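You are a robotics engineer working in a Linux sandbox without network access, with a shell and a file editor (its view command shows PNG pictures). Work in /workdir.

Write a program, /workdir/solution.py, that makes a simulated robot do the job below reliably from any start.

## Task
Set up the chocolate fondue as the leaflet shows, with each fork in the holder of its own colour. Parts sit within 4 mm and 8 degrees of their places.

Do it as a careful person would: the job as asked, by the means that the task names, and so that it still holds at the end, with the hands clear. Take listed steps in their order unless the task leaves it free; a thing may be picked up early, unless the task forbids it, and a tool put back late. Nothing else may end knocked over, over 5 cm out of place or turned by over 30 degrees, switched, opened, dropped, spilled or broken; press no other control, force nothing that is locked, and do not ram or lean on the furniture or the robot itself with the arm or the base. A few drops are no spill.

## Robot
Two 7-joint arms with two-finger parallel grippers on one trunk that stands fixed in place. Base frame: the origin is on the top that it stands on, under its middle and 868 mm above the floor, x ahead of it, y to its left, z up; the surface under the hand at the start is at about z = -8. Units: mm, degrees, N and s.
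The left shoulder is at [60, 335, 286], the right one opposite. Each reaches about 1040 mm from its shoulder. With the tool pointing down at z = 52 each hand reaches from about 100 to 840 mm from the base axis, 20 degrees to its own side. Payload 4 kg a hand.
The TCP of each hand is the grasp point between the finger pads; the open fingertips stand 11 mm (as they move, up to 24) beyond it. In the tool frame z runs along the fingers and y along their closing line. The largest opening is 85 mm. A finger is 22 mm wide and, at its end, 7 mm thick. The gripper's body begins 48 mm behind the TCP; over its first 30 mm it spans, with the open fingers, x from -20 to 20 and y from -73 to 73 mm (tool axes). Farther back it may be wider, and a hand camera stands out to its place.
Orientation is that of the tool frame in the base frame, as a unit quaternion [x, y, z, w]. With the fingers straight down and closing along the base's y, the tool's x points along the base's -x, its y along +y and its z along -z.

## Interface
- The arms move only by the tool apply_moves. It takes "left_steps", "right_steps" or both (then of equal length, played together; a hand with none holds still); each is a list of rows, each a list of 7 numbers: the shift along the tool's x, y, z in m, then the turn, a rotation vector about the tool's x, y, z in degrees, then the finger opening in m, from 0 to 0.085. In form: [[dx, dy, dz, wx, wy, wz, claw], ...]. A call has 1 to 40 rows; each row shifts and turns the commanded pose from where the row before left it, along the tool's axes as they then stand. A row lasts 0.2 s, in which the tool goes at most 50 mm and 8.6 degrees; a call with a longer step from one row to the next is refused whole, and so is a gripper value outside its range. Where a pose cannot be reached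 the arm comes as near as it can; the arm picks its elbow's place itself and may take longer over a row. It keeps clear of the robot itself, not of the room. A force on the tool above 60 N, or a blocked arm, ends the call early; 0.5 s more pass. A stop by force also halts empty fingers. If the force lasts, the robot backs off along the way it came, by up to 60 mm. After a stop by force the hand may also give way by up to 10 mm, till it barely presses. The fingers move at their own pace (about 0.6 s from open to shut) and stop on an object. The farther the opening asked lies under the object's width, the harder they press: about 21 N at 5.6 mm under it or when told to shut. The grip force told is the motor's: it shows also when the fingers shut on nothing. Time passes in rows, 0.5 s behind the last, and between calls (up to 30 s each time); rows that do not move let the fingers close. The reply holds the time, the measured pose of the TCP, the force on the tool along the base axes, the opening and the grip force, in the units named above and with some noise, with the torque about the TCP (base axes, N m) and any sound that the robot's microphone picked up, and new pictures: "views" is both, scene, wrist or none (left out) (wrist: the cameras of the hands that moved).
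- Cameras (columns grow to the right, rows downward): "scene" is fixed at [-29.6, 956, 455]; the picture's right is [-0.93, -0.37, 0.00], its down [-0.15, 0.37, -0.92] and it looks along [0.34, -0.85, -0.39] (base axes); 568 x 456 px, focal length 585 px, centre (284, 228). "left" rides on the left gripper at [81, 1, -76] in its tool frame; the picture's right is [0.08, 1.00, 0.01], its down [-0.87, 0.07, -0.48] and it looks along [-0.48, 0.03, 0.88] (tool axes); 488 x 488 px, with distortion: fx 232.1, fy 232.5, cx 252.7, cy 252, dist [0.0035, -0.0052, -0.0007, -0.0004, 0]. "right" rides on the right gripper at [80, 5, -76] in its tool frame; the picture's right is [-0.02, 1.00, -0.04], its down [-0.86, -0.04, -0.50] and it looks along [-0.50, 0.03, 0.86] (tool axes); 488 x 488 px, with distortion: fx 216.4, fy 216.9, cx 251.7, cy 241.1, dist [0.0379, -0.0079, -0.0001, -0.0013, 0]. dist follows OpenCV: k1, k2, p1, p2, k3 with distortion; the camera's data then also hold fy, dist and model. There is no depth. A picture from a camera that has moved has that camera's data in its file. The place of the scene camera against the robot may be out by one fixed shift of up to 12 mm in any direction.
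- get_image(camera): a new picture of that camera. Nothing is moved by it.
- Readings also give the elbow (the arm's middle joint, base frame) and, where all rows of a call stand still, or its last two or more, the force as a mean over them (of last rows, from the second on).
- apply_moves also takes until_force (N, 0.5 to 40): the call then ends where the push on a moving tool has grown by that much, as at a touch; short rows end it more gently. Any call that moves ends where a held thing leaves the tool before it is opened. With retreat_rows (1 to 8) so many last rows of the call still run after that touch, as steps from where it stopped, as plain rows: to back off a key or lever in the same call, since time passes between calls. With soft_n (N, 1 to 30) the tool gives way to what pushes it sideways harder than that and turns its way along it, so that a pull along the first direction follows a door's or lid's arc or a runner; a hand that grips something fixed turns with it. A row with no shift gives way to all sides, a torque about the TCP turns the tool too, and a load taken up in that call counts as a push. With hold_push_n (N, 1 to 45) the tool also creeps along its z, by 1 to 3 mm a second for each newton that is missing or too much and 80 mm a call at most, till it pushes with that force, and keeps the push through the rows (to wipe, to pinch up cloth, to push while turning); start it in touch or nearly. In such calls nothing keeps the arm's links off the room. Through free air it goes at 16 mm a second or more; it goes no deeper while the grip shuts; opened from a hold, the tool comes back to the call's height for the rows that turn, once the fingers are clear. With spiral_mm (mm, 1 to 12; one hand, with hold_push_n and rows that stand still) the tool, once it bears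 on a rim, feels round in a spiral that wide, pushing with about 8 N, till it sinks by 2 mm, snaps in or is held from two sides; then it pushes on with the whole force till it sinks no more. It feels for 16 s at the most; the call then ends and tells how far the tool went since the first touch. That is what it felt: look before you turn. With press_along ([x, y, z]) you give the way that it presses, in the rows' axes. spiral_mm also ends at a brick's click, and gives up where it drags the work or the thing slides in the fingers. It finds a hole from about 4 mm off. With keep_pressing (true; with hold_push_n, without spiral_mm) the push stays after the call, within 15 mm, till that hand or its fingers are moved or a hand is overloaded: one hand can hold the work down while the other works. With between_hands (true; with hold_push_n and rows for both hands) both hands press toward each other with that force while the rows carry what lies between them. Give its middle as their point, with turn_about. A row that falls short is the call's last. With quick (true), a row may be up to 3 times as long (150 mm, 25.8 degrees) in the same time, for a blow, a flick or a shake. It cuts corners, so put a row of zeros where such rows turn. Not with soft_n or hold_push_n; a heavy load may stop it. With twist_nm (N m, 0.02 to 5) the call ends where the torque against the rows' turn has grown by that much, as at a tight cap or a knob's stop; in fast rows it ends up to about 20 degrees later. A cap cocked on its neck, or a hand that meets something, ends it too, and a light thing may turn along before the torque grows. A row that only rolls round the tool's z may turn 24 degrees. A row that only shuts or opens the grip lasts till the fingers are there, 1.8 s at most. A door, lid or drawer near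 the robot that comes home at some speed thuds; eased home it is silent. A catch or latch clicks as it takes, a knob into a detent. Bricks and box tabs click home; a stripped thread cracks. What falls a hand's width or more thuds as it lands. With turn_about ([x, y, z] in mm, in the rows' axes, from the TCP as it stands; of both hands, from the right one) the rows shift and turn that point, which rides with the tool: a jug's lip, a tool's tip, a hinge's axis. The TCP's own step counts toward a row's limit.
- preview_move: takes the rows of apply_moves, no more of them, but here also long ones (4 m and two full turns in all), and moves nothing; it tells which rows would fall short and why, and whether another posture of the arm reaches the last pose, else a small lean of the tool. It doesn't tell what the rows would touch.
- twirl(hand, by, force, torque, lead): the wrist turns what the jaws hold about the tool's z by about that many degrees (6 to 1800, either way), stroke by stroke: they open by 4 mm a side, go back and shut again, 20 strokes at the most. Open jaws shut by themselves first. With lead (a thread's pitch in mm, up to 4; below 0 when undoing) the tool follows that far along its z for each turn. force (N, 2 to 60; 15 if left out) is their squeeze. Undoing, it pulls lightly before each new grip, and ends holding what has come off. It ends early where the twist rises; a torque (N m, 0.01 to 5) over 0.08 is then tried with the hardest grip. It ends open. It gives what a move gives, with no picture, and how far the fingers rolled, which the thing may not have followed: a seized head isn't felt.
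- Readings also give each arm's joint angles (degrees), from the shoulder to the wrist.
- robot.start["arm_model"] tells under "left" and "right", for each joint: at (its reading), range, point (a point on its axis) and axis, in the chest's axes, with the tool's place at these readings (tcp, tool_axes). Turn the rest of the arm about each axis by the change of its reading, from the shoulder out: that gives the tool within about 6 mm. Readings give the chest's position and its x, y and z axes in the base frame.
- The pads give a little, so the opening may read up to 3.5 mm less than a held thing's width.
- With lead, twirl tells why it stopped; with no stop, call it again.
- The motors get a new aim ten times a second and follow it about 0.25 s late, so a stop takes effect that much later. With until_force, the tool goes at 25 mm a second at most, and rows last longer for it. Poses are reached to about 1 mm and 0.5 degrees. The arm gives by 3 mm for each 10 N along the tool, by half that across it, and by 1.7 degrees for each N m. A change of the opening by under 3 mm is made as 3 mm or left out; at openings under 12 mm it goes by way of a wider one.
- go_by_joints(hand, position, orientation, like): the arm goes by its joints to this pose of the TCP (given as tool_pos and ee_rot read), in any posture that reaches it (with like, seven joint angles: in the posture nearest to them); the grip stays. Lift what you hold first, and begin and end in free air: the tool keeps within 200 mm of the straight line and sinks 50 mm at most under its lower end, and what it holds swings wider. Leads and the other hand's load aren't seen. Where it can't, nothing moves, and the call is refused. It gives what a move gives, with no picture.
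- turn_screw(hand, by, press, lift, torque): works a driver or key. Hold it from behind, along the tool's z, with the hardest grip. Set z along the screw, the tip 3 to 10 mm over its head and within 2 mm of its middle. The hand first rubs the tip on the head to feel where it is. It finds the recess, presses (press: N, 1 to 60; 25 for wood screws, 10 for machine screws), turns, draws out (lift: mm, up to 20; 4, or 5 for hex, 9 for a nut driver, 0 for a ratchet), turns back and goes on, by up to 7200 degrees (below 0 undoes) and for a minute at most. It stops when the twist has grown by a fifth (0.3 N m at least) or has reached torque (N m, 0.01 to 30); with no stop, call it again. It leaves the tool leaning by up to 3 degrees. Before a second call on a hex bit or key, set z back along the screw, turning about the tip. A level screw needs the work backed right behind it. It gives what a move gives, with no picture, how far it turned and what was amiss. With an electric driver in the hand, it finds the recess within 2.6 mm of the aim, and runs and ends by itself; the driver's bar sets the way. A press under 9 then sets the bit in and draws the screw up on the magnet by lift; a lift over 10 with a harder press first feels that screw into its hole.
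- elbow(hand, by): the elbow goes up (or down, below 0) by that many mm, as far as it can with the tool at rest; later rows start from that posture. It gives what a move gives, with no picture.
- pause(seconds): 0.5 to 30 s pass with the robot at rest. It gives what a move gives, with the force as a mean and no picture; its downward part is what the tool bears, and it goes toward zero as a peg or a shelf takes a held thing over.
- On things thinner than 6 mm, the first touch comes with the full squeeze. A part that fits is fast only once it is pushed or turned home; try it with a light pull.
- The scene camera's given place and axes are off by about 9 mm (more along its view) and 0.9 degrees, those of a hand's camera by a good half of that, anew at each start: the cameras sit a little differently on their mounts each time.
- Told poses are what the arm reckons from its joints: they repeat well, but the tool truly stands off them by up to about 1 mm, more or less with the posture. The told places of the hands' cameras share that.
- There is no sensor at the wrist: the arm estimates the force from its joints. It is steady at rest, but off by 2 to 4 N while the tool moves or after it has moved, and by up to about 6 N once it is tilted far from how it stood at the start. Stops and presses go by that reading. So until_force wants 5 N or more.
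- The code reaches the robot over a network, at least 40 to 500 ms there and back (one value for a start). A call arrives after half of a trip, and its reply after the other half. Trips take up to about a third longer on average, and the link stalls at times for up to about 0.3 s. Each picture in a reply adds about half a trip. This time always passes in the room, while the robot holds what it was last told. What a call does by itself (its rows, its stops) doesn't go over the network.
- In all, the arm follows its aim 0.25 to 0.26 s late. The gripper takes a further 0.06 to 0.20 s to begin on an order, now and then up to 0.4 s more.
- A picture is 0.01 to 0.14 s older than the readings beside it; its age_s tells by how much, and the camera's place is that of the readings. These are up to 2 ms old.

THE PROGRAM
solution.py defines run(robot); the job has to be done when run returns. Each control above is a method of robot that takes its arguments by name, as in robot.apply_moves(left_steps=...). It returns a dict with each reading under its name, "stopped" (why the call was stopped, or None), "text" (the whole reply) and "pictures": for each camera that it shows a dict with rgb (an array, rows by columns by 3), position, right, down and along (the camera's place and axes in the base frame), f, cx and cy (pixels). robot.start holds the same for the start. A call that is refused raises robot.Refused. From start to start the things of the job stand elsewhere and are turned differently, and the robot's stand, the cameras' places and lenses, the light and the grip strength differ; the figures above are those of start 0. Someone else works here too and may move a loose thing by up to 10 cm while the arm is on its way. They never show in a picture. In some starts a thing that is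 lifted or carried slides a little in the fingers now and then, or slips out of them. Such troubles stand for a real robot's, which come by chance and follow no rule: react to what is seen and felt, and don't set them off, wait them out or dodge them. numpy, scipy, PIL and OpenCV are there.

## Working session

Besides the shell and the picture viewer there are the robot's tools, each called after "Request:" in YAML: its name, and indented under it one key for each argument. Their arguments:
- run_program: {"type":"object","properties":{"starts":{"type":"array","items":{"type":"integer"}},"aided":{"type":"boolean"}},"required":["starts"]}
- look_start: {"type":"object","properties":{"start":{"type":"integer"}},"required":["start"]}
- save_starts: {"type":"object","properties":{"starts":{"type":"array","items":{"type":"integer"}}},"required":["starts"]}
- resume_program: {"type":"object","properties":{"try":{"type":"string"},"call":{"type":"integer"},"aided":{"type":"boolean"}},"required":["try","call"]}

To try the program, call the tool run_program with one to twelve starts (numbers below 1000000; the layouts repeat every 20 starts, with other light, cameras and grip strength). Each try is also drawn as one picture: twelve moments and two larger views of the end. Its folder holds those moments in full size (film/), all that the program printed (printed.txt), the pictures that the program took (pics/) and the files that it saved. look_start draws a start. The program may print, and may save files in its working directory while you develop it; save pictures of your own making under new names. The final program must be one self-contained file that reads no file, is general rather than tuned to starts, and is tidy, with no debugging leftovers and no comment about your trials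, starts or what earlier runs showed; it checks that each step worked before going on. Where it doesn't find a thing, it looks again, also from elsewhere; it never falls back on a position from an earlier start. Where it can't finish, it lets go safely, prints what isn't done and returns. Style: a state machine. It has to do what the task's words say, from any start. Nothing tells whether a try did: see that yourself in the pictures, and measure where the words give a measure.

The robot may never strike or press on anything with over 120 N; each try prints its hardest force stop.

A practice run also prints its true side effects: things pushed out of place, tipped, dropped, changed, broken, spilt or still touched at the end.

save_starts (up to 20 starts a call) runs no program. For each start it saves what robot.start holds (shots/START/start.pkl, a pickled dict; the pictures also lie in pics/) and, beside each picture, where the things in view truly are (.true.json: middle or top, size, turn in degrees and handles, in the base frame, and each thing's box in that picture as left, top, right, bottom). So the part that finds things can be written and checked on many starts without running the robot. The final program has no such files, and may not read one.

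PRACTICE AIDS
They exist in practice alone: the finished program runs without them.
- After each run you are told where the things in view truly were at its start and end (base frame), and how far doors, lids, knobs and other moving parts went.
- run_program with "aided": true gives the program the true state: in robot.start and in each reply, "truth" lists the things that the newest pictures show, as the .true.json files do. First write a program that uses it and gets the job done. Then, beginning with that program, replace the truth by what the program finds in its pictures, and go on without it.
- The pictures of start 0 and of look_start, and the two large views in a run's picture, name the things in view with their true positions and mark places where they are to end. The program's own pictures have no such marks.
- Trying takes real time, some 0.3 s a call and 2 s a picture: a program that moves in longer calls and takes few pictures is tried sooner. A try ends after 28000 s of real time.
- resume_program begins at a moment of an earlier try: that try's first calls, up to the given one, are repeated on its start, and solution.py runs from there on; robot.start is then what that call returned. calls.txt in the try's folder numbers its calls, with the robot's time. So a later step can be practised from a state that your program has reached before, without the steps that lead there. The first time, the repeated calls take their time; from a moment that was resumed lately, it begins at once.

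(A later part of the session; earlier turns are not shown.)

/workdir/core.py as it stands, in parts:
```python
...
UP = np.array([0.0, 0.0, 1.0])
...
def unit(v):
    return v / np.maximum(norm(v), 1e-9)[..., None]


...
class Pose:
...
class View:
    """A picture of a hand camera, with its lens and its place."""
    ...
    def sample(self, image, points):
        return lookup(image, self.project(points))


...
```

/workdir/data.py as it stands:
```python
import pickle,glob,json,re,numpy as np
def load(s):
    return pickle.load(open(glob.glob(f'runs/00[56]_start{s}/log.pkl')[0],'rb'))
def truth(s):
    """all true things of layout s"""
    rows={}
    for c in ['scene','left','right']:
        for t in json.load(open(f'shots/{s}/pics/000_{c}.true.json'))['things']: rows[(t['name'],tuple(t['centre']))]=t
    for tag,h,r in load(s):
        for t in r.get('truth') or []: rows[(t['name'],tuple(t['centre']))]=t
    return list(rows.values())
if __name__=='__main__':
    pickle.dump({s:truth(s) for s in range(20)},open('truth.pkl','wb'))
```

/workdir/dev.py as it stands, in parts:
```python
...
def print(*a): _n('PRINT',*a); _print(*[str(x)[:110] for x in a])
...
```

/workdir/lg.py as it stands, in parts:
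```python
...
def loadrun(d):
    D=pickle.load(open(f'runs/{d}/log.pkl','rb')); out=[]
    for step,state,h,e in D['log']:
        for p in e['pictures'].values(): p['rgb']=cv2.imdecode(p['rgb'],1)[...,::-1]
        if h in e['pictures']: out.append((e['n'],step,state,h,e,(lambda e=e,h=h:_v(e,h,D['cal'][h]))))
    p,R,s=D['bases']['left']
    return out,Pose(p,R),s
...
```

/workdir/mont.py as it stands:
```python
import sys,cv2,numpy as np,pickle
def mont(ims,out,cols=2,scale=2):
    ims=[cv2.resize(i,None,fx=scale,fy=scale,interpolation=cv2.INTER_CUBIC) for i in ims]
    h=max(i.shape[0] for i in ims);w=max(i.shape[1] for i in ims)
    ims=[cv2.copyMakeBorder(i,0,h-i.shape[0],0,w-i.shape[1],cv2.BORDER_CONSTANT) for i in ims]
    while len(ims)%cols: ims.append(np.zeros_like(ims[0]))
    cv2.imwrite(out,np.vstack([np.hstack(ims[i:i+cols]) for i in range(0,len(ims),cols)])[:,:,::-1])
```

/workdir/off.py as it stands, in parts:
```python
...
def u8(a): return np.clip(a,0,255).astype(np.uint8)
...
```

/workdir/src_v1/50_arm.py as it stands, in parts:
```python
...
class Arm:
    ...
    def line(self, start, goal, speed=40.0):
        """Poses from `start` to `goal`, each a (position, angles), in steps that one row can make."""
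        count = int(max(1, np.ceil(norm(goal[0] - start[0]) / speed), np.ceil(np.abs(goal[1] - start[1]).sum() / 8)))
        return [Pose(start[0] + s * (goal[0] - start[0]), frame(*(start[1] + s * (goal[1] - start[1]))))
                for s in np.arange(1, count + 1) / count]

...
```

```bash
cd /workdir && cat src/80_task.py; cat dev.py; cat exp2.py; cat build.sh ed.py lv.sh lg.py
```

```text
# ---------------------------------------------------------------- the job

@dataclass
class Step:
    """One part to be put in its place."""
    name: str
    kind: Kind
    spot: np.ndarray        # where its origin ends, in the base's axes at the nominal size
    entry: float            # how far above that it first meets its seat
    placed: Item = None
    failed: list = field(default_factory=list)      # tool poses at which picking it up went wrong


def leaflet_steps(base):
    steps = [("burner cup", CUP, 0 * UP, 5), ("fuel tub", TUB, 3 * UP, 23), ("flame ring", FLAME, 25 * UP, 12)]
    steps += [(f"leg {k + 1}", LEG, spot, 15) for k, spot in enumerate(SOCKET_SPOTS[[2, 0, 1]])]
    steps += [("pot ring", RING, 86.5 * UP, 13), ("pot", POT, 80 * UP, 14)]
    steps += [(f"{c} fork", FORKS[c], base.holders[c], 39) for c in sorted(COLOURS, key=lambda c: base.holders[c][0])]
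    return [Step(name, kind.scaled(base.size), spot * base.size, entry * base.size) for name, kind, spot, entry in steps]


class Fondue:
    """The state machine.  Each state does one thing, checks it, and returns the next state."""
    MOST_SETBACKS = 25
    ZONES = {"left": 330.0, "middle": 0.0, "right": -300.0}     # along the board, from the base

    def __init__(self, robot):
        self.link = Link(robot)
        self.arms = {name: Arm(self.link, name) for name in ("left", "right")}
        self.arm = None         # the arm at work; the other one is parked
        self.slab = None        # rough pose of the granite
        self.bases = {}         # the base as each hand's camera has measured it
        self.steps, self.loose, self.glass = [], [], []
        self.step = self.plan = self.target = None
        self.in_hand = None     # pose of the carried part in tool axes
        self.setbacks = 0

    def run(self):
        state = self.find_base
        while state:
            try:
                state = state()
            except Trouble as trouble:
                print(f"{self.step.name if self.step else 'looking round'}: {trouble}")
                self.setbacks += 1
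                if state == self.finish:
                    break
                state = self.recover if self.setbacks < self.MOST_SETBACKS else self.finish
        left_over = [step.name for step in self.steps if not step.placed] if self.steps else ["everything"]
        print("Not done: " + ", ".join(left_over) if left_over else "The fondue is set up.")

    # -- getting about

    @property
    def base(self):
        return self.bases.get(self.arm.name) or self.bases["left"]

    def things(self):
        base = self.base
        fittings = Item(BOARD_FITTINGS.scaled(base.size), base.pose.moved(-SLAB_THICKNESS * base.size * UP))
        return [Item(BASE.scaled(base.size), base.pose), fittings, *self.glass, *self.loose,
                *(step.placed for step in self.steps if step.placed)]

    def terrain(self, without=None):
        return Terrain(self.base.ground(), [thing for thing in self.things() if thing is not without])

    def way(self, terrain, start, goal, load=None):
        """A route that stays above every loose part which someone could have pushed into it."""
        line = np.linspace(start[:2], goal[:2], 20)
        tops = [item.top for item in self.loose if norm(line - item.pose.p[:2]).min() < 220]
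        body = np.concatenate([*hand_points(85)] + ([load.surface(5)] if load else []))
        return route(self.arm, terrain, start, goal, body, max(tops, default=0) + 12)

    def fly(self, goal):
        arm = self.arm
        if self.bases:
            arm.travel(self.way(self.terrain(), arm.stance, arm.stance_at(goal)), still=2)
        else:
            arm.travel([arm.stance_at(goal)], still=2)

    def look_from(self, goal):
        self.fly(goal)
        return self.arm.look()

    def park(self):
        side = self.arm.side
        self.arm.unwind(Pose(np.array([150, 800, 420.0]), frame(-100)) if side > 0
                        else Pose(np.array([330, -620, 370.0]), frame(-170)))

    def stand_by(self):
        """Brings the working arm into an easy posture high over its side of the board."""
        side = self.arm.side
        tool = Pose(np.array([340, 130 + 230 * side, 370.0]), frame(-165 if side > 0 else -140))
        if self.arm.tool.p[2] < 360:
            self.fly(tool)
        self.arm.unwind(tool)

    def take_over(self, arm):
        if arm is not self.arm:
            self.stand_by()
            self.park()
            self.arm = arm
            self.stand_by()
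        elif abs(arm.reading("joint angles")[2]) > 60:
            self.stand_by()

    # -- looking

    def confirm(self, item, views, spread=(2, 2, 0.5, 1, 1, 2)):
        """Fits an item to the views.  Returns whether it is where it was, or None if they do not tell."""
        others = [thing for thing in self.things() if thing is not item]
        found = fit(item.kind, item.pose, views, spread, others=others)
        if found.count < 30:
            return None
        return found.pose if convincing(item.kind, found, views) else False

    def missing(self):
        """The kinds of the parts that are still needed and whose place is not known."""
        kinds = [step.kind for step in self.steps if not step.placed]
        for item in self.loose:
            kinds.pop([kind.name for kind in kinds].index(item.kind.name))
        return kinds

    def scan(self, zone, again):
        """Looks at one zone of the board from several sides and brings the list of loose parts up to date."""
        middle = self.base.pose.p[1] + self.ZONES[zone]
        if zone != "middle":
            self.take_over(self.arms[zone])
        height, yaw = (280 if zone == "left" else 330) + 25 * again, -90 - 25 * again
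        spots = [(380, -120), (250, -120), (250, 10), (380, 10), (380, 140), (250, 140)]
        views = [self.look_from(camera_at([x + 25 * again, middle + y, height], yaw, -10)) for x, y in spots]
        centre = np.array([320, middle, self.base.board_level])
        for item in [i for i in self.loose if abs(i.pose.p[1] - middle) < 200]:
            if self.confirm(item, views) is False:
                self.loose.remove(item)
        for kind in self.missing():
            self.identify(kind, views, centre)
        if zone == "left":
            self.glass = [find_glass(views, self.base)]

    def identify(self, kind, views, centre):
        """Adds a part of this kind to the loose ones, if the views show one that is not yet known."""
        levels = [0, BLOCK_HEIGHT * self.base.size] if kind.name == RING.name else [0]
        spots = [spot for level in levels for spot in candidates(kind, views, centre + level * UP, (200, 200), 5)]
        spots += candidates(kind, views, self.base.pose.p, (90, 135), 3)
        if self.step and self.step.kind.name == kind.name:
            spots += candidates(kind, views, self.base.pose(self.step.spot), (15, 15), 1)
        known = [thing for thing in self.things() if thing.kind.name == kind.name]
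        for score, point in sorted(spots, key=lambda spot: -spot[0]):
            if score > kind.least[0] and all(norm(item.pose.p - point) > 12 for item in known):
                found = settle(kind, point, views, self.things())
                if convincing(kind, found, views) and all(norm((i.pose.p - found.pose.p)[:2]) > 10 for i in known):
                    self.loose.append(Item(kind, found.pose))
                    return

    def in_place(self, pose):
        step = self.step
        off = self.base.pose.inverse() @ pose
        turned = abs(wrap(off.yaw, step.kind.period)) if step.kind.period > 90 else 0
        return norm(off.p - step.spot) < 3.2 and off.lean < 6 and turned < 6

    def holding(self):
        return abs(self.arm.gap - self.step.kind.grip.width) < 3.5

    def check_hold(self, view):
        """Makes sure that the part is still in the fingers, and measures how it sits there now."""
        if not self.holding():
            raise Trouble("it slipped out of the fingers")
        kind, tool = self.step.kind, view.tool
        spread = (2, 1, 2, 2, 3, 2) if kind.grip.offset else (1.5, 0.3, 1.5, 0.4, 2, 0.4)
        found = fit(kind, tool @ self.in_hand, [view], spread, pivot=tool)
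        if convincing(kind, found, [view]):
            self.in_hand = tool.inverse() @ found.pose

    # -- states

    def find_base(self):
        for self.arm in (self.arms["right"], self.arms["left"]):
            self.arm.travel([np.r_[self.arm.tool.p[:2], 360, self.arm.stance[3:]]])
            self.park()
        self.stand_by()
        for x, y in ((290, 60), (330, -60), (350, 200), (420, 60)):
            self.slab = find_granite(self.look_from(camera_at([x, y, 380], -110, -15)), 22.0)
            if self.slab:
                return self.measure_base
        raise Trouble("the granite base is not in sight")

    def measure_base(self):
        """Calibrates the working arm's camera on the granite, and measures the base with it."""
        arm = self.arm
        first = (-95 if arm.side > 0 else 5) - 5 * (self.setbacks % 3)
        orbit = [(330, 0, -10), (200, 0, 25), (215, -45, -22), (150, -90, 0), (240, -135, -15), (200, -180, 25)]
        stations = [looking_at(self.slab.p, distance, first + yaw, tilt) for distance, yaw, tilt in orbit]
        stations += [camera_at(self.slab.p + (x, y * arm.side, 270), yaw, -5)
                     for x, y, yaw in ((60, 170, -150 + 30 * arm.side), (0, -110, -125 - 15 * arm.side))]
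        views = [self.look_from(station) for station in stations]
        views = views[3:] + views[:3]
        result = calibrate(views, self.slab)
        if result is None:
            raise Trouble("the views of the granite do not agree")
        arm.mounting, own, level = result
        slab = Pose(np.array([*self.slab.p[:2], level]), self.slab.R)
        arm.white = white_balance(views, slab)
        for view, extra in zip(views, own):
            view.adjust(arm.mounting + extra, arm.white)
        base = self.bases[arm.name] = Base(views, slab)
        self.slab, self.steps = base.pose, self.steps or leaflet_steps(base)
        return self.survey

    def survey(self):
        self.scan(self.arm.name, 0)
        if len(self.bases) < 2:
            self.take_over(self.arms["right"])
            return self.measure_base
        return self.choose

    def search(self):
        """Looks for the parts whose place is not known, first where the hand is."""
        offset = self.arm.tool.p[1] - self.base.pose.p[1]
        for again in (0, 1):
            for zone in sorted(self.ZONES, key=lambda zone: abs(self.ZONES[zone] - offset)):
                self.scan(zone, again)
                if not self.missing():
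                    return self.choose
        if all(item.kind.name != self.step.kind.name for item in self.loose):
            print(f"{self.step.name}: not found")
            return self.finish
        return self.choose

    def choose(self):
        """Takes the next step of the leaflet, and plans which arm does it and how."""
        self.step = step = next((step for step in self.steps if not step.placed), None)
        if step is None:
            return self.finish
        items = [item for item in self.loose if item.kind.name == step.kind.name]
        if not items:
            return self.search
        for item in items:
            if self.in_place(item.pose):
                step.placed = item
                self.loose.remove(item)
                return self.choose
        plans = []
        for item in items:
            terrain = self.terrain(without=item)
            for name, arm in self.arms.items():
                targets = [self.bases[name].pose @ Pose(step.spot, spin(yaw))
                           for yaw in np.arange(0, 360, step.kind.period or 15)]
                plans += plan_grasps(arm, item, terrain, targets, step.failed)
        best = min(plans, key=lambda plan: plan.cost + 4 * (plan.arm is not self.arm), default=None)
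        for self.plan in sorted(plans, key=lambda plan: (plan.arm is not best.arm, plan.cost)):
            self.take_over(self.plan.arm)
            if self.arm.can_follow(self.rehearsal()):
                return self.approach
        raise Trouble("neither hand can get at it")

    def hover(self):
        """The stance over the planned grasp from which the part is looked at."""
        pick = self.plan.item.pose @ self.plan.held
        return self.arm.stance_at(pick.moved(self.terrain().lift_needed(pick(np.concatenate(hand_points(70)))) * UP))

    def rehearsal(self):
        """The stances of the whole planned step."""
        arm, plan, terrain = self.arm, self.plan, self.terrain(without=self.plan.item)
        pick, place = (arm.stance_at(pose @ plan.held) for pose in (plan.item.pose, plan.place))
        return (self.way(terrain, arm.stance, self.hover()) + [pick]
                + self.way(terrain, pick, place, Item(self.step.kind, plan.held.inverse())))

    def approach(self):
        """Goes over the part, and checks that it and its neighbours are still where they were."""
        arm, item = self.arm, self.plan.item
        arm.opening = 70
        hover = self.hover()
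        arm.travel(self.way(self.terrain(), arm.stance, hover)[:-1], still=2)
        views = [arm.look()]
        moved = [other for other in self.loose if norm(other.pose.p - item.pose.p) < 220
                 and self.confirm(other, views) is False]
        if not moved:
            if arm.tool.p[2] > hover[2] + 10 and arm.feel_to(pose_of(hover), 10) > 3:
                raise Trouble("something is in the way")
            pose = self.confirm(item, views + [arm.look()])
            if pose:
                item.pose = pose
                return self.grasp
        self.loose = [other for other in self.loose if other not in (moved or [item])]
        raise Trouble(f"the {(moved or [item])[0].kind.name} is not where it was")

    def grasp(self):
        arm, item = self.arm, self.plan.item
        pick = item.pose @ self.plan.held
        self.step.failed.append(pick)
        arm.set_fingers(self.plan.opening)
        if arm.feel_to(pick, 5) > 3:
            raise Trouble("the fingers met something on the way down")
        self.loose.remove(item)
        arm.set_fingers(0)
        if not self.holding():
            raise Trouble(f"the fingers shut to {arm.gap:.1f} mm")
        self.step.failed.pop()
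        miss = arm.tool.inverse() @ pick
        self.in_hand = Pose(miss.p * (1, 0, 1), turn(rotvec(miss.R) * (0, 1, 0))) @ self.plan.held.inverse()
        self.check_hold(arm.look())
        return self.lift

    def lift(self):
        arm = self.arm
        stopped = arm.move(arm.tool.moved(50 * UP), 8)
        self.check_hold(arm.look())
        if stopped:
            raise Trouble(stopped)
        return self.carry

    def carry(self):
        """Takes the part over its place, and looks once more at the base."""
        arm, base = self.arm, self.base
        goal = self.plan.place.moved((self.step.entry + 25) * UP) @ self.in_hand.inverse()
        arm.travel(self.way(self.terrain(), arm.stance, arm.stance_at(goal), Item(self.step.kind, self.in_hand)), still=2)
        view = arm.look()
        self.check_hold(view)
        self.target = (base.seen_in(view) or base.pose) @ base.pose.inverse() @ self.plan.place
        return self.seat

    def seat(self):
        """Lowers the part into its place by touch.  Where it lands on the rim, it tries again a little aside."""
        arm, step = self.arm, self.step
        for aside in (0 * UP, 0 * UP, *polar(1.6, around(5)), *polar(3.2, around(7))):
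            final = self.target.moved(aside) @ self.in_hand.inverse()
            arm.feel_to(final.moved((step.entry + 5) * UP), 10)
            arm.feel_to(final.moved(-5 * UP), 2)
            self.check_hold(arm.look())
            part = arm.tool @ self.in_hand
            if part.p[2] - self.target.p[2] < 2.8 and part.lean < 4:
                return self.release
            arm.feel_to(arm.tool.moved(5 * UP), 5)
        raise Trouble("it did not go all the way in")

    def release(self):
        arm, step = self.arm, self.step
        step.placed = Item(step.kind, self.plan.place)
        arm.set_fingers(step.kind.grip.width + RELEASE_PLAY)
        self.in_hand = None
        arm.feel_to(arm.tool.moved((step.placed.top - arm.tool.p[2] + 90) * UP), 10)
        return self.verify

    def verify(self):
        arm, step = self.arm, self.step
        arm.set_fingers(70)
        pose = self.confirm(step.placed, [arm.look()], (2, 2, 2, 2, 2, 3))
        if pose and self.in_place(pose):
            return self.choose
        step.placed = None
        raise Trouble("it does not sit in its place")

    def recover(self):
        """After trouble: goes on with the part if it is still held, else backs off and looks round."""
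        if len(self.bases) < 2:
            return self.measure_base if self.bases else self.find_base
        arm = self.arm
        if self.in_hand and self.holding():
            arm.move(arm.tool.moved(25 * UP), 8)
            return self.carry
        self.in_hand = None
        arm.set_fingers(max(arm.opening, arm.gap + 8))
        arm.feel_to(arm.tool.moved(60 * UP), 10)
        return self.search

    def finish(self):
        """Sets down what is still held, and takes the hand away."""
        arm = self.arm
        if self.in_hand and self.holding():
            home = self.plan.item.pose @ self.in_hand.inverse()
            arm.travel(self.way(self.terrain(), arm.stance, arm.stance_at(home.moved(45 * UP)),
                                Item(self.step.kind, self.in_hand)))
            arm.feel_to(home.moved(-3 * UP), 3)
            arm.set_fingers(self.plan.opening)
        self.stand_by()
        self.park()
        return None


def run(robot):
    Fondue(robot).run()
# ======================= DEV TAIL =======================
import pickle as _pk, time as _tm, traceback as _tb
_LOG=[]; _TXT=[]; _ST={'state':'', 'step':'','quiet':0}
def _f(v,d=1): return '['+' '.join(f'{x:.{d}f}' for x in np.ravel(v))+']'
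def _n(*a): _TXT.append(' '.join(str(x) for x in a))
def _ps(p): return f'{_f(p.p)} lean {p.lean:.1f} yaw {p.yaw:.1f}'
_NM=lambda st:{'burner cup':'cup','fuel tub':'fuel','pot':'chocolate pot'}.get(st,st.replace('fork','dip').rstrip(' 123'))
_print=print
def print(*a): _n('PRINT',*a); _print(*[str(x)[:110] for x in a])
_ask=Link.ask
def _logged(self,control,**a):
    r=_ask(self,control,**a); h=a.get('hand') or ('left' if 'left_steps' in a else 'right'); _ST['n']=_ST.get('n',0)+1
    if control=='preview_move':
        if 'fall short' in r['text']: _n('  preview',r['text'][:170])
        return r
    e={k:v for k,v in r.items() if k!='pictures'}; e['pictures']={}; e['n']=_ST['n']
    for c,p in (r.get('pictures') or {}).items():
        if c==h or c=='scene': e['pictures'][c]=dict(p)
    job=_ST['job']; e['in_hand']=job.in_hand and (job.in_hand.p,job.in_hand.R)
    _LOG.append((_ST['step'],_ST['state'],h,e))
    if _ST['state'] not in('find_base','measure_base','survey','search') or r['stopped'] or 'out of reach' in r['text']:
        R=Rotation.from_quat(r[h+'_ee_rot']).as_matrix()
        _n(f"  #{_ST['n']} {h[0]} {control[:2]} {len(a.get(h+'_steps',[]))}",*[k[:5] for k in a if k not in(h+'_steps','views','hand','position','like','orientation')],'p',_f(r[h+'_tool_pos']),'a',_f(angles(R,-150)),'F',_f(r[h+'_contact_force']),'gap',r[h+'_finger_gap'],'j',_f(r[h+'_joint angles'],0),'STOP '+str(r['stopped'])[:90] if r['stopped'] else '', 'PIC' if e['pictures'] else '')
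        known=('t:','left_','right_','chest','left joints','right joints')
        for l in r['text'].split('\n'):
            if l.strip() and not l.startswith(known) and l.strip()!=str(r['stopped']): _n('     TEXT',l[:200])
        nm=_NM(_ST['step'])
        if e['pictures']:
            for t in r.get('truth') or []:
                if nm and nm in t['name'] and 'centre' in t and (nm!='leg' or norm(np.array(t['centre'][:2])-r[h+'_tool_pos'][:2])<35): _n('     TRUE',t['name'],t['centre'],'z',t.get('foot_top_z'),'tilt',t.get('tilt'),'yaw',t.get('yaw'))
    return r
Link.ask=_logged
def _wrap(name):
    f=getattr(Fondue,name)
    def g(self,*a,**k):
        _ST['state']=name; _ST['step']=getattr(getattr(self,'step',None),'name',''); _n('==',_ST['step'],name,f"t={self.link.reply['t']}")
        out=f(self,*a,**k)
        if name=='measure_base':
            b=self.bases.get(self.arm.name); b and _n('  base',_ps(b.pose),round(b.size,4),_f(self.arm.mounting,2))
        if name in('survey','search'):
            for i in self.loose: _n('  loose',i.kind.name,_ps(i.pose))
        if name=='choose' and out==self.approach: P=self.plan; _n('  plan',self.step.name,P.arm.name,_f(angles((P.item.pose@P.held).R,-150),0),'held',_f(angles(P.held.R),0),'open',round(P.opening),'cost',round(P.cost,1),'place',_ps(P.place))
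        if name in('seat',) and self.in_hand: _n('  part rel target',_ps(self.target.inverse()@self.arm.tool@self.in_hand))
        return out
    g.__name__=name; setattr(Fondue,name,g)
for _name in 'find_base measure_base survey search choose approach grasp lift carry seat release verify recover audit finish'.split():
    if hasattr(Fondue,_name): _wrap(_name)
_fit=fit
def fit(kind,pose,views,*a,**k):
    r=_fit(kind,pose,views,*a,**k)
    if _ST['state'] not in('survey','measure_base','search'): _n(f'   fit {kind.name} v{len(views)} sup {r.support:.2f} n {r.count} ok {int(convincing(kind,r,views))} d',_f(r.pose.p-pose.p),'rot',_f(rotvec(r.pose.R@pose.R.T)),'->',_ps(r.pose))
    return r
_seen=Base.seen_in
def _s(self,view,*a,**k):
    r=_seen(self,view,*a,**k); _n('   base seen',None if r is None else (_f(r.p-self.pose.p,2),round(float(r.yaw-self.pose.yaw),2))); return r
Base.seen_in=_s
def run(robot):
    job=_ST['job']=Fondue(robot); job.MOST_SETBACKS=6
    try: job.run()
    except Exception: _n(_tb.format_exc()); _print(_tb.format_exc()[-600:])
    finally:
        open('log.txt','w').write('\n'.join(_TXT)+'\n')
        for *_,e in _LOG:
            for p in e['pictures'].values(): p['rgb']=cv2.imencode('.jpg',np.ascontiguousarray(np.uint8(p['rgb'])[...,::-1]),[cv2.IMWRITE_JPEG_QUALITY,98,cv2.IMWRITE_JPEG_SAMPLING_FACTOR,cv2.IMWRITE_JPEG_SAMPLING_FACTOR_444])[1]
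        _pk.dump(dict(log=_LOG,cal={h:(a.mounting,a.white) for h,a in job.arms.items()},bases={h:(b.pose.p,b.pose.R,b.size) for h,b in job.bases.items()}),open('log.pkl','wb'))
CALS= {'left': ([-0.4248126854173931, -6.442350524778689, -6.919001285643378, 0.2516703349575485, -0.18957167858824026, -0.028884908216869287], [0.9951688647270203, 1.0042451620101929, 1.0006277561187744]), 'right': ([1.6808503388492588, -3.016248021121712, -5.868676263878731, 0.029119294855280593, -0.10317007367092976, 0.2165178796427019], [0.9989809393882751, 0.9711750149726868, 1.0316730737686157])}
BP= ([295.4812525612815, 123.81281465237728, 19.878071916408725], [[0.0723476437788846, 0.9973794756458764, 0.0], [-0.9973794756458764, 0.0723476437788846, 0.0], [0.0, 0.0, 0.9999999999999998]], 0.9951796481069405)
import pickle
def run(robot):
    job=Fondue(robot); L,A=job.arms.values(); out=[]; pics=[]
    for h,a in job.arms.items(): a.mounting,a.white=map(np.array,CALS[h])
    b=Pose(np.array(BP[0]),np.array(BP[1])); s=BP[2]
    def go(a,p): a.travel([a.stance_at(p)],still=2)
    def exact(p,mm=0.6,deg=0.2,n=14):
        for k in range(n):
            A.move(p,5)
            if norm(A.tool.p-p.p)<mm*1.4 and norm(rotvec(A.tool.R@p.R.T)[:2])<deg: break
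        return k+1
    def tru():
        A.look(); t=[t for t in job.link.reply['truth'] if t['name'].startswith('green dip')][0]; return t
    try:
        go(L,Pose(np.array([400,450,350.]),frame(-110)))
        go(A,Pose(np.array([256,-76,260.]),frame(-86))); A.set_fingers(36)
        A.move(Pose(np.array([256,-76,138.]),frame(-86)),10); exact(Pose(np.array([256,-76,138.]),frame(-86))); A.set_fingers(0)
        ih=A.tool.inverse()@Pose(np.array([A.tool.p[0],-76,1.8]))
        A.move(A.tool.moved(120*UP),10)
        for yaw in (-86,-131,-176):
            go(A,Pose(np.array([380,0,300.]),frame(yaw)))
            if yaw==-86: go(L,camera_at([380,120,280],-270,-62))
            v=L.look(); pics.append((v.colour,v.pose.p,v.pose.R,job.link.reply['pictures']['left'],(A.tool@ih).p,(A.tool@ih).R))
        go(L,Pose(np.array([400,550,350.]),frame(-200)))
        H=b(HOLDER_SPOTS[2]*s)
        go(A,Pose(H+240*UP,frame(-86))); A.move(Pose(H+182*UP,frame(-86)),10); A.feel_to(Pose(H+130*UP,frame(-86)),2); z=A.tool.p[2]
        out.append(f'z {z-H[2]:.1f} {tru()}')
        A.set_fingers(36); out.append(f'rel {tru()}')
        G=lambda yaw: Pose(np.r_[H[:2],z],frame(yaw))
        for lean0,shift in ((0.6,3),(1.0,2.3),(0.2,3.5),(1.0,3.2)):
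            res=[]
            for k,yaw in enumerate((-90,-112,-135,-157,-180,-157,-135,-112)):
                g=G(yaw); A.set_fingers(50); A.move(g,10); exact(g,n=4); A.set_fingers(0)
                d=g.R[:,1]*(1 if k%2 else -1); piv=Pose(H+36*UP)
                g2=(piv@Pose(np.zeros(3),turn(np.cross(UP,d)*lean0))@piv.inverse()@g).moved(d*shift)
                exact(g2,0.6,0.3,n=3); F=A.reading('contact_force')@d; ln=rotvec(A.tool.R@g.R.T)@np.cross(UP,d); A.set_fingers(26); robot.pause(seconds=3); t=tru()
                o=(np.array(t['centre'])-H); res.append(norm(o[:2]))
                out.append(f'  {lean0} {shift} F {F:.1f} lean {ln:.2f} -> {t["tilt"]} along {o@d:.1f} across {o@g.R[:,0]:.1f}')
            out.append(str(np.round(res,1)))
    finally:
        open('log.txt','w').write('\n'.join(out)); pickle.dump(pics,open('pics.pkl','wb'))
#!/bin/bash
cd /workdir
python3 - "$@" <<'P'
import glob,sys
s="\n\n".join(open(f).read().strip("\n")+"\n" for f in sorted(glob.glob('src/[0-9]*.py')))
open('core.py','w').write(s)
for f in sys.argv[1:]: s+="\n\n"+open(f).read()
open('solution.py','w').write(s); compile(s,'solution.py','exec')
P
def sub(f,*pairs):
    p='/workdir/src/'+f if f[0].isdigit() else '/workdir/'+f; s=open(p).read()
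    for a,b in zip(pairs[::2],pairs[1::2]):
        assert s.count(a)==1,(f,s.count(a),a[:70]); s=s.replace(a,b)
    open(p,'w').write(s)
def between(f,a,b,new):
    p='/workdir/src/'+f; s=open(p).read(); i=s.index(a); j=s.index(b,i) if b else len(s)
    open(p,'w').write(s[:i]+new+s[j:])
#!/bin/bash
# lv.sh RUN PATTERN N
grep -A$3 -m1 "$2" /workdir/runs/$1/log.txt | sed 's/ j \[[^]]*\]//; s/STOP stopped in row/STOP/; s/ (\(left\|right\) hand): the force on the tool.*//' | cut -c1-165
from off import *
def loadrun(d):
    D=pickle.load(open(f'runs/{d}/log.pkl','rb')); out=[]
    for step,state,h,e in D['log']:
        for p in e['pictures'].values(): p['rgb']=cv2.imdecode(p['rgb'],1)[...,::-1]
        if h in e['pictures']: out.append((e['n'],step,state,h,e,(lambda e=e,h=h:_v(e,h,D['cal'][h]))))
    p,R,s=D['bases']['left']
    return out,Pose(p,R),s
def _v(e,h,c):
    v=mkview(e,h); v.adjust(*c); return v
```

```bash
cd /workdir && cat off.py && cat > t13.py <<'E'
from off import *
P=pickle.load(open('runs/013_start2/pics.pkl','rb'))
ims=[]
for col,p,R,pic,fp,fR in P:
    v=View(pic,Pose(np.zeros(3)),85); v.pose=Pose(p,R); v.colour=col
    F=Pose(fp,fR); d=unit((fp-p)*(1,1,0)); side=np.cross(UP,d)
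    u,z=np.meshgrid(np.arange(-15,15,0.15),np.arange(150,-8,-0.15))
    pts=fp+z[...,None]*F.axis+u[...,None]*side
    im=np.clip(v.sample(col,pts)*1.3,0,255).astype(np.uint8).copy()
    for zz in range(0,150,10):
        r=int((150-zz)/0.15); cv2.line(im,(0,r),(15,r),(255,0,0),1); cv2.putText(im,str(zz),(16,r+4),0,0.4,(255,0,0))
    ims.append(im)
cv2.imwrite('v/fork.png',np.hstack(ims)[...,::-1])
E
python3 t13.py
```

```text
"""offline helpers"""
from core import *
import pickle
from data import load
from mont import mont
TRUTH=pickle.load(open('truth.pkl','rb'))
def mkview(r,h): return View(r['pictures'][h],Pose(np.array(r[h+'_tool_pos'],float),Rotation.from_quat(r[h+'_ee_rot']).as_matrix()),r[h+'_finger_gap'])
def views(s,h,tags): return [mkview(r,h) for t,c,r in load(s) if c==h and t in tags]
def tr(s,name): return [t for t in TRUTH[s%20] if name in t['name']]
def u8(a): return np.clip(a,0,255).astype(np.uint8)
import os
CAL=pickle.load(open('cal.pkl','rb')) if os.path.exists('cal.pkl') else {}
def cviews(s,h,tags):
    m,own,sl,w=CAL[s,h]; V=views(s,h,tags)
    for i,v in enumerate(V): v.adjust(m+(own[i] if tags==['cal'] else 0),w)
    return V
def potc(t): return np.array(t['centre'],float)-polar(28.5*t['size'][1]/106,t['yaw'])
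def draw(v,kind,pose,half=None,out=320,others=()):
    P,_=visible_outline(kind,pose,v,others); c=v.project(pose(np.array([0,0,kind.height/2])))
    uv=v.project(P) if len(P) else c[None]
    half=half or max(np.abs(uv-c).max()*1.25,20); k=out/2/half
    M=np.array([[k,0,out/2-c[0]*k],[0,k,out/2-c[1]*k]]); im=cv2.warpAffine(u8(v.colour),M,(out,out),flags=cv2.INTER_CUBIC)
    for q in (uv-c)*k+out/2: cv2.circle(im,(int(round(q[0])),int(round(q[1]))),1,(0,255,0),-1)
    return im
BASES=pickle.load(open('base.pkl','rb'))
```

View /workdir/v/fork.png

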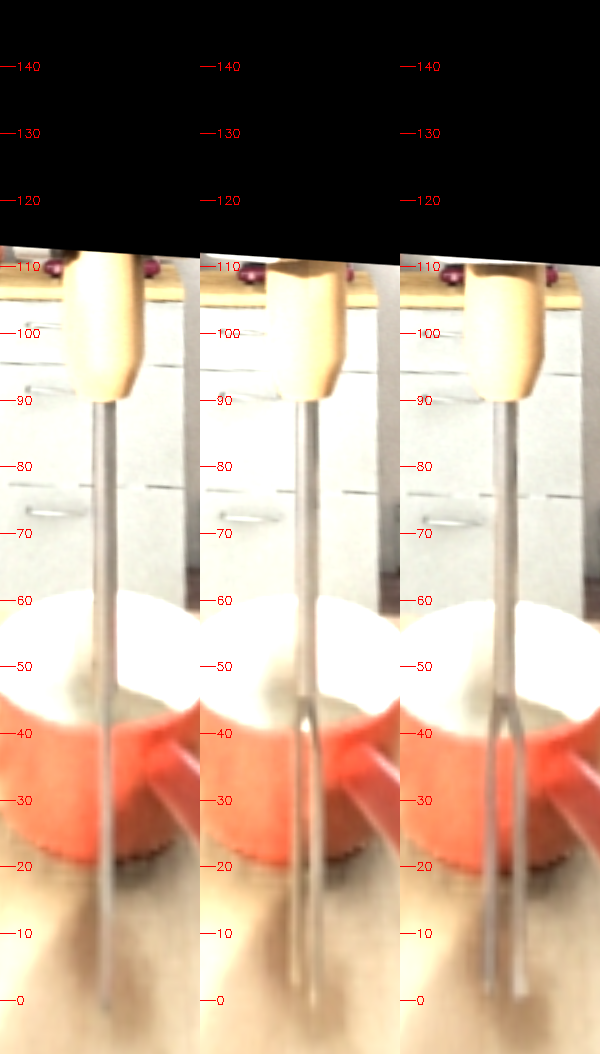

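```bash
cd /workdir && ls runs/011_start0 runs/011_start0/film start0 start0/pics; cat start0/pics/000_scene.json | head -30; ls shots/0 shots/0/pics; python3 -c "
import json
for t in json.load(open('shots/0/pics/000_scene.true.json')) if isinstance(json.load(open('shots/0/pics/000_scene.true.json')),list) else json.load(open('shots/0/pics/000_scene.true.json')).items(): print(str(t)[:2500])"
```

```text
runs/011_start0:
calls.txt
film
film.png
log.pkl
log.txt
pics
printed.txt
solution.py

runs/011_start0/film:
00_0s.png
01_43s.png
02_66s.png
03_118s.png
04_159s.png
05_233s.png
06_295s.png
07_412s.png
08_513s.png
09_716s.png
10_842s.png
11_977s.png

start0:
pics

start0/pics:
000_left.json
000_left.png
000_right.json
000_right.png
000_scene.json
000_scene.png
{"position": [-29.6, 956.0, 455.0], "right": [-0.9273, -0.3742, 0.0], "down": [-0.1478, 0.3661, -0.9188], "along": [0.3438, -0.852, -0.3948], "f": 584.9, "cx": 284.0, "cy": 228.0, "age_s": 0.1}shots/0:
pics
start.pkl

shots/0/pics:
000_left.json
000_left.png
000_left.true.json
000_right.json
000_right.png
000_right.true.json
000_scene.json
000_scene.png
000_scene.true.json
('time_s', 0.0)
('things', [{'name': 'burner cup', 'centre': [225.0, 268.0, 16.0], 'size': [51.0, 51.0, 26.0], 'yaw': 160.0, 'tilt': 0, 'foot_top_z': [4.0, 29.0], 'box': [273, 298, 309, 331]}, {'name': 'fuel paste tub', 'centre': [269.0, 489.0, 20.0], 'size': [42.0, 42.0, 34.0], 'yaw': 49.0, 'tilt': 0, 'foot_top_z': [4.0, 37.0], 'box': [169, 376, 208, 422]}, {'name': 'flame ring', 'centre': [203.0, 465.0, 13.0], 'size': [56.0, 56.0, 19.0], 'yaw': -59.0, 'tilt': 0, 'foot_top_z': [4.0, 22.0], 'box': [226, 382, 275, 427]}, {'name': 'iron leg', 'centre': [261.0, 240.0, 53.0], 'size': [15.0, 15.0, 99.0], 'yaw': -100.0, 'tilt': 0, 'foot_top_z': [4.0,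 102.0], 'box': [269, 249, 280, 309]}, {'name': 'iron leg', 'centre': [313.0, 238.0, 53.0], 'size': [15.0, 15.0, 99.0], 'yaw': -110.0, 'tilt': 0, 'foot_top_z': [4.0, 102.0], 'box': [238, 244, 249, 304]}, {'name': 'iron leg', 'centre': [378.0, 233.0, 53.0], 'size': [15.0, 15.0, 99.0], 'yaw': -121.0, 'tilt': 0, 'foot_top_z': [4.0, 102.0], 'box': [200, 237, 213, 295]}, {'name': 'pot ring', 'centre': [318.0, 389.0, 19.0], 'size': [129.0, 127.0, 8.0], 'yaw': 20.0, 'tilt': 0, 'foot_top_z': [15.0, 23.0], 'box': [152, 317, 245, 377]}, {'name': 'chocolate pot', 'centre': [452.0, -234.0, 37.0], 'size': [163.0, 106.0, 67.0], 'yaw': 86.0, 'tilt': 0, 'foot_top_z': [4.0, 71.0], 'box': [254, 160, 302, 199]}, {'name': 'green dipping fork', 'centre': [241.0, -126.0, 80.0], 'size': [13.0, 13.0, 153.0], 'yaw': 170.0, 'tilt': 0, 'foot_top_z': [4.0, 157.0], 'box': [349, 151, 356, 207]}, {'name': 'red dipping fork', 'centre': [244.0, -185.0, 80.0], 'size': [13.0, 13.0, 153.0], 'yaw': -87.0, 'tilt': 0, 'foot_top_z': [4.0, 157.0], 'box': [355, 144, 361, 197]}, {'name': 'nutcracker lever', 'centre': [639.0, 396.0, 211.0], 'handles': [[593.0, 393.0, 298.0]], 'moves': 'turns', 'axis': [0.06, -1.0, 0.0], 'pivot': [721.0, 401.0, 59.0], 'now': -0.0, 'shut_open': [0.0, 62.0]}, {'name': 'citrus press lever', 'centre': [630.0, 646.0, 332.0], 'handles': [[581.0, 643.0, 442.0]], 'moves': 'turns', 'axis': [0.06, -1.0, 0.0], 'pivot': [704.0, 650.0, 178.0], 'now': -0.0, 'shut_open': [0.0, 65.0]}, {'name': 'granite base', 'centre': [283.0, 75.0, 32.0], 'size': [267.0, 168.0, 57.0], 'yaw': -87.0, 'tilt': 0, 'foot_top_z': [4.0, 61.0], 'box': [230, 206, 357, 302]}, {'name': 'leaflet', 'centre': [586.0, 79.0, 124.0], 'size': [420.0, 193.0, 265.0], 'yaw': -89.0, 'tilt': 0, 'foot_top_z': [-8.0, 257.0], 'box': [26,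 90, 240, 305]}, {'name': 'fondue board', 'centre': [303.0, 76.0
```

View /workdir/runs/011_start0/film.png

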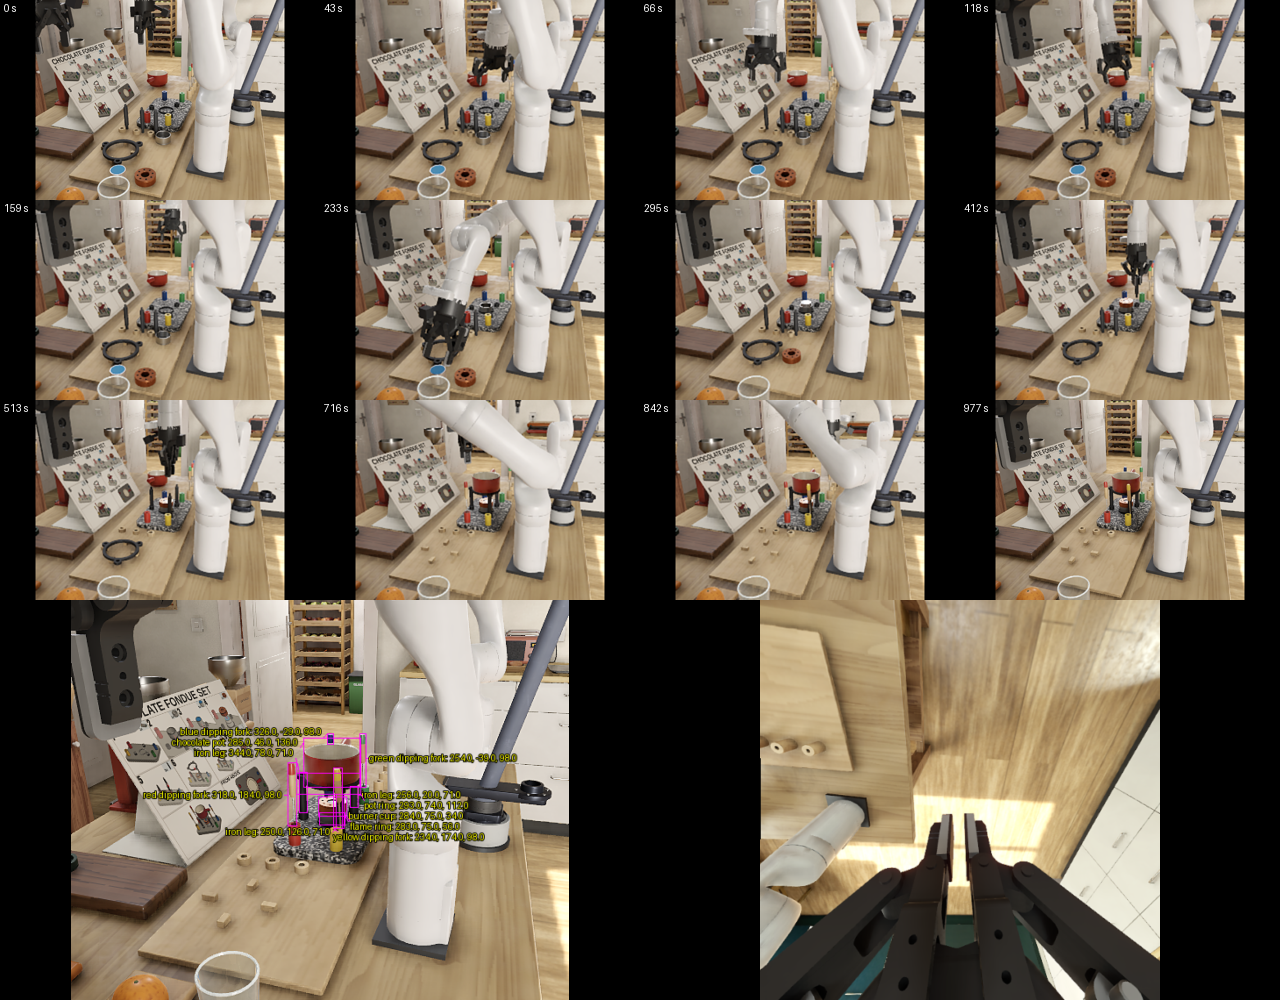

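```bash
cd /workdir && cat dims.py t6.py t11.py mont.py; cat > t14.py <<'E'
from lg import *
L,b,s=loadrun('011_start8')
ims=[]
for n,step,state,h,e,mk in L:
    if 'fork' in step and state in('approach','grasp','carry','verify') and len(ims)<12:
        v=mk(); im=u8(v.colour)[130:450,120:380].copy(); cv2.putText(im,f'{n} {state}',(3,14),0,0.5,(0,255,0)); ims.append(im)
cv2.imwrite('v/a.png',np.vstack([np.hstack(ims[:6]),np.hstack(ims[6:12])])[...,::-1])
E
python3 t14.py
```

```text
"""refine model dimensions: coordinate descent on soft support"""
from off import *
import core
def soft(kind,pose,V,others=()):
    tot=0;n=0
    for v in V:
        P,D=visible_outline(kind,pose,v,others)
        if not len(P): continue
        N,ok=find_edges(v,P,D,1.8); e=((P-v.pose.p)*N).sum(1); sc=0.25+0.3*norm(P-v.pose.p)/v.focal[0]
        tot+=(np.exp(-.5*(e/sc)**2)*ok).sum(); n+=len(P)
    return tot/max(n,1)
def refine(make,x,cases,steps=(1,.5,.25),spread=(2,2,.05,.3,.3,1)):
    x=dict(x)
    def ev(x): return np.mean([soft(make(**x).scaled(k),Pose(p.p+x.get('dz',0)*k*UP,p.R),V) for V,p,k in cases])
    for st in steps:
      for rep in range(2):
        for c in cases:
            dz=x.get('dz',0)*c[2]*UP; c[1]=fit(make(**x).scaled(c[2]),c[1].moved(dz),c[0],spread,(2,1.2)).pose.moved(-dz)
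        best=ev(x)
        for key in x:
            for sg in(1,-1):
                while True:
                    y=dict(x); y[key]+=sg*st; e=ev(y)
                    if e>best+1e-4: best,x=e,y
                    else: break
      print(round(best,3),{k:round(v,2) for k,v in x.items()},flush=True)
    return x
if __name__=='__main__':
    F=pickle.load(open('fits.pkl','rb'))
    def cases(name,h,dz=0,ss=(0,3,5,9,12)):
        o=[]
        for s in ss:
            b,k=BASES[s,h]; p=F[s,name][0].pose; o.append([cviews(s,h,['zone']),Pose(np.array([*p.p[:2],b.p[2]+(dz-18.2)*k]),spin(p.yaw)),k])
        return o
    refine(lambda h,r,ri,re,hi,d,dz:Kind('',[Tube(0,h,r,ri)]+[Tube(0,h,re,hi,x,y) for x,y,_ in polar(d,np.array([90,210,330]))]),dict(h=8,r=53.5,ri=45.5,re=11,hi=5,d=61,dz=0),cases('pot ring','left',11.6))
    refine(lambda h,r,a,b,z1,r0:Kind('',[Tube(0,8,42),Tube(8,z1,r0,top_radius=r),Tube(z1,h,r,marked=(a,b))]),dict(h=67,r=53,a=48.5,b=52,z1=18,r0=47),cases('chocolate pot','right'))
    refine(lambda h,r,ri:Kind('',[Tube(0,h,r,ri,marked=(r,ri)),Tube(0,2.5,ri+.5)]),dict(h=25.6,r=25.4,ri=22),cases('cup','left'))
    refine(lambda h,r,ri:Kind('',[Tube(0,h,r,marked=(ri,))]),dict(h=33.3,r=20.75,ri=18.47),cases('fuel','left'))
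    refine(lambda h,r,ri:Kind('',[Tube(0,h,r,ri,marked=(ri,))]),dict(h=18.5,r=28.15,ri=10.5),cases('flame','left'))
from off import *
import time,sys
KINDS=[(CUP,'cup','left'),(TUB,'fuel','left'),(FLAME,'flame','left'),(LEG,'leg','left'),(RING,'pot ring','left'),(POT,'chocolate pot','right')]+[(FORKS[c],c+' dip','right') for c in COLOURS]
VV={(s,h):cviews(s,h,['zone']) for s in range(20) for h in('left','right')}
out=pickle.load(open('fits.pkl','rb')) if os.path.exists('fits.pkl') else {}
for kind,name,h in [KINDS[int(i)] for i in sys.argv[1]]:
  print(kind.name); o=[]; t0=time.time()
  for s in range(20):
    b,k=BASES[s,h]; V=VV[s,h]; K=kind.scaled(k); zb=b.p[2]-18.2*k+(11.6*k if kind is RING else 0)
    n=3 if kind is LEG else 1
    C=candidates(K,V,[320,b.p[1]+(300 if h=='left' else -300),zb],(200,200),n+1)
    F=[settle(K,p,V) for sc,p in C]; out[s,name]=F[:n]
    TT=[t for t in tr(s,name) if 'centre' in t]; e=[]
    for f in F[:n]:
        c=f.pose(K.height/2*UP); t=min(TT,key=lambda t:norm(c-t['centre'])); d=c-(potc(t) if kind is POT else t['centre'])
        e.append((f.support,norm(d[:2]) if kind is not RING else 0,d[2],f.pose.lean-t['tilt'],wrap(f.pose.yaw-t['yaw'],kind.period) if kind.period else 0))
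    e=np.array(e); w=e[np.abs(e).argmax(0),range(5)]
    o.append(f"{s}:{e[:,0].min():.2f}/{F[n].support:.2f}({w[1]:.1f},{w[2]:.1f},{w[3]:.0f}"+(f",{w[4]:.0f})" if kind.period else ")"))
  print(' '.join(o),round(time.time()-t0))
pickle.dump(out,open('fits.pkl','wb'))
from off import *
import sys
names=[(CUP,'cup'),(TUB,'fuel'),(FLAME,'flame'),(LEG,'leg'),(RING,'pot ring'),(POT,'chocolate pot')]+[(FORKS[c],c+' dip') for c in COLOURS]
F=pickle.load(open('fits.pkl','rb')); out=[]
for s in range(int(sys.argv[1]),20,2):
  for h in ('left','right'):
    b,k=BASES[s,h]; V=cviews(s,h,['zone']); c=np.array([320,b.p[1]+(330 if h=='left' else -300),b.p[2]-18.2*k])
    for kind,n in names:
        K=kind.scaled(k)
        for sc,p in candidates(K,V,c+UP*11.7*k*(kind is RING),(200,200),5 if kind is LEG else 3):
            if sc<0.3: continue
            f=settle(K,p,V); pt=paint_at(V,K.key[0],f.pose(K.key[1])).mean() if K.key else 1
            nv=sum(v.sample(v.clear,f.pose(np.array([[0,0,K.height]])))[0]>.99 for v in V)
            true=any(norm(f.pose(K.height*UP)-t.pose(K.height*UP))<6 for t in F[s,n])
            out.append((n,s,h,true,sc,f.support,f.count,pt,nv,f.pose.p))
pickle.dump(out,open(f'id{sys.argv[1]}.pkl','wb'))
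import sys,cv2,numpy as np,pickle
def mont(ims,out,cols=2,scale=2):
    ims=[cv2.resize(i,None,fx=scale,fy=scale,interpolation=cv2.INTER_CUBIC) for i in ims]
    h=max(i.shape[0] for i in ims);w=max(i.shape[1] for i in ims)
    ims=[cv2.copyMakeBorder(i,0,h-i.shape[0],0,w-i.shape[1],cv2.BORDER_CONSTANT) for i in ims]
    while len(ims)%cols: ims.append(np.zeros_like(ims[0]))
    cv2.imwrite(out,np.vstack([np.hstack(ims[i:i+cols]) for i in range(0,len(ims),cols)])[:,:,::-1])
```

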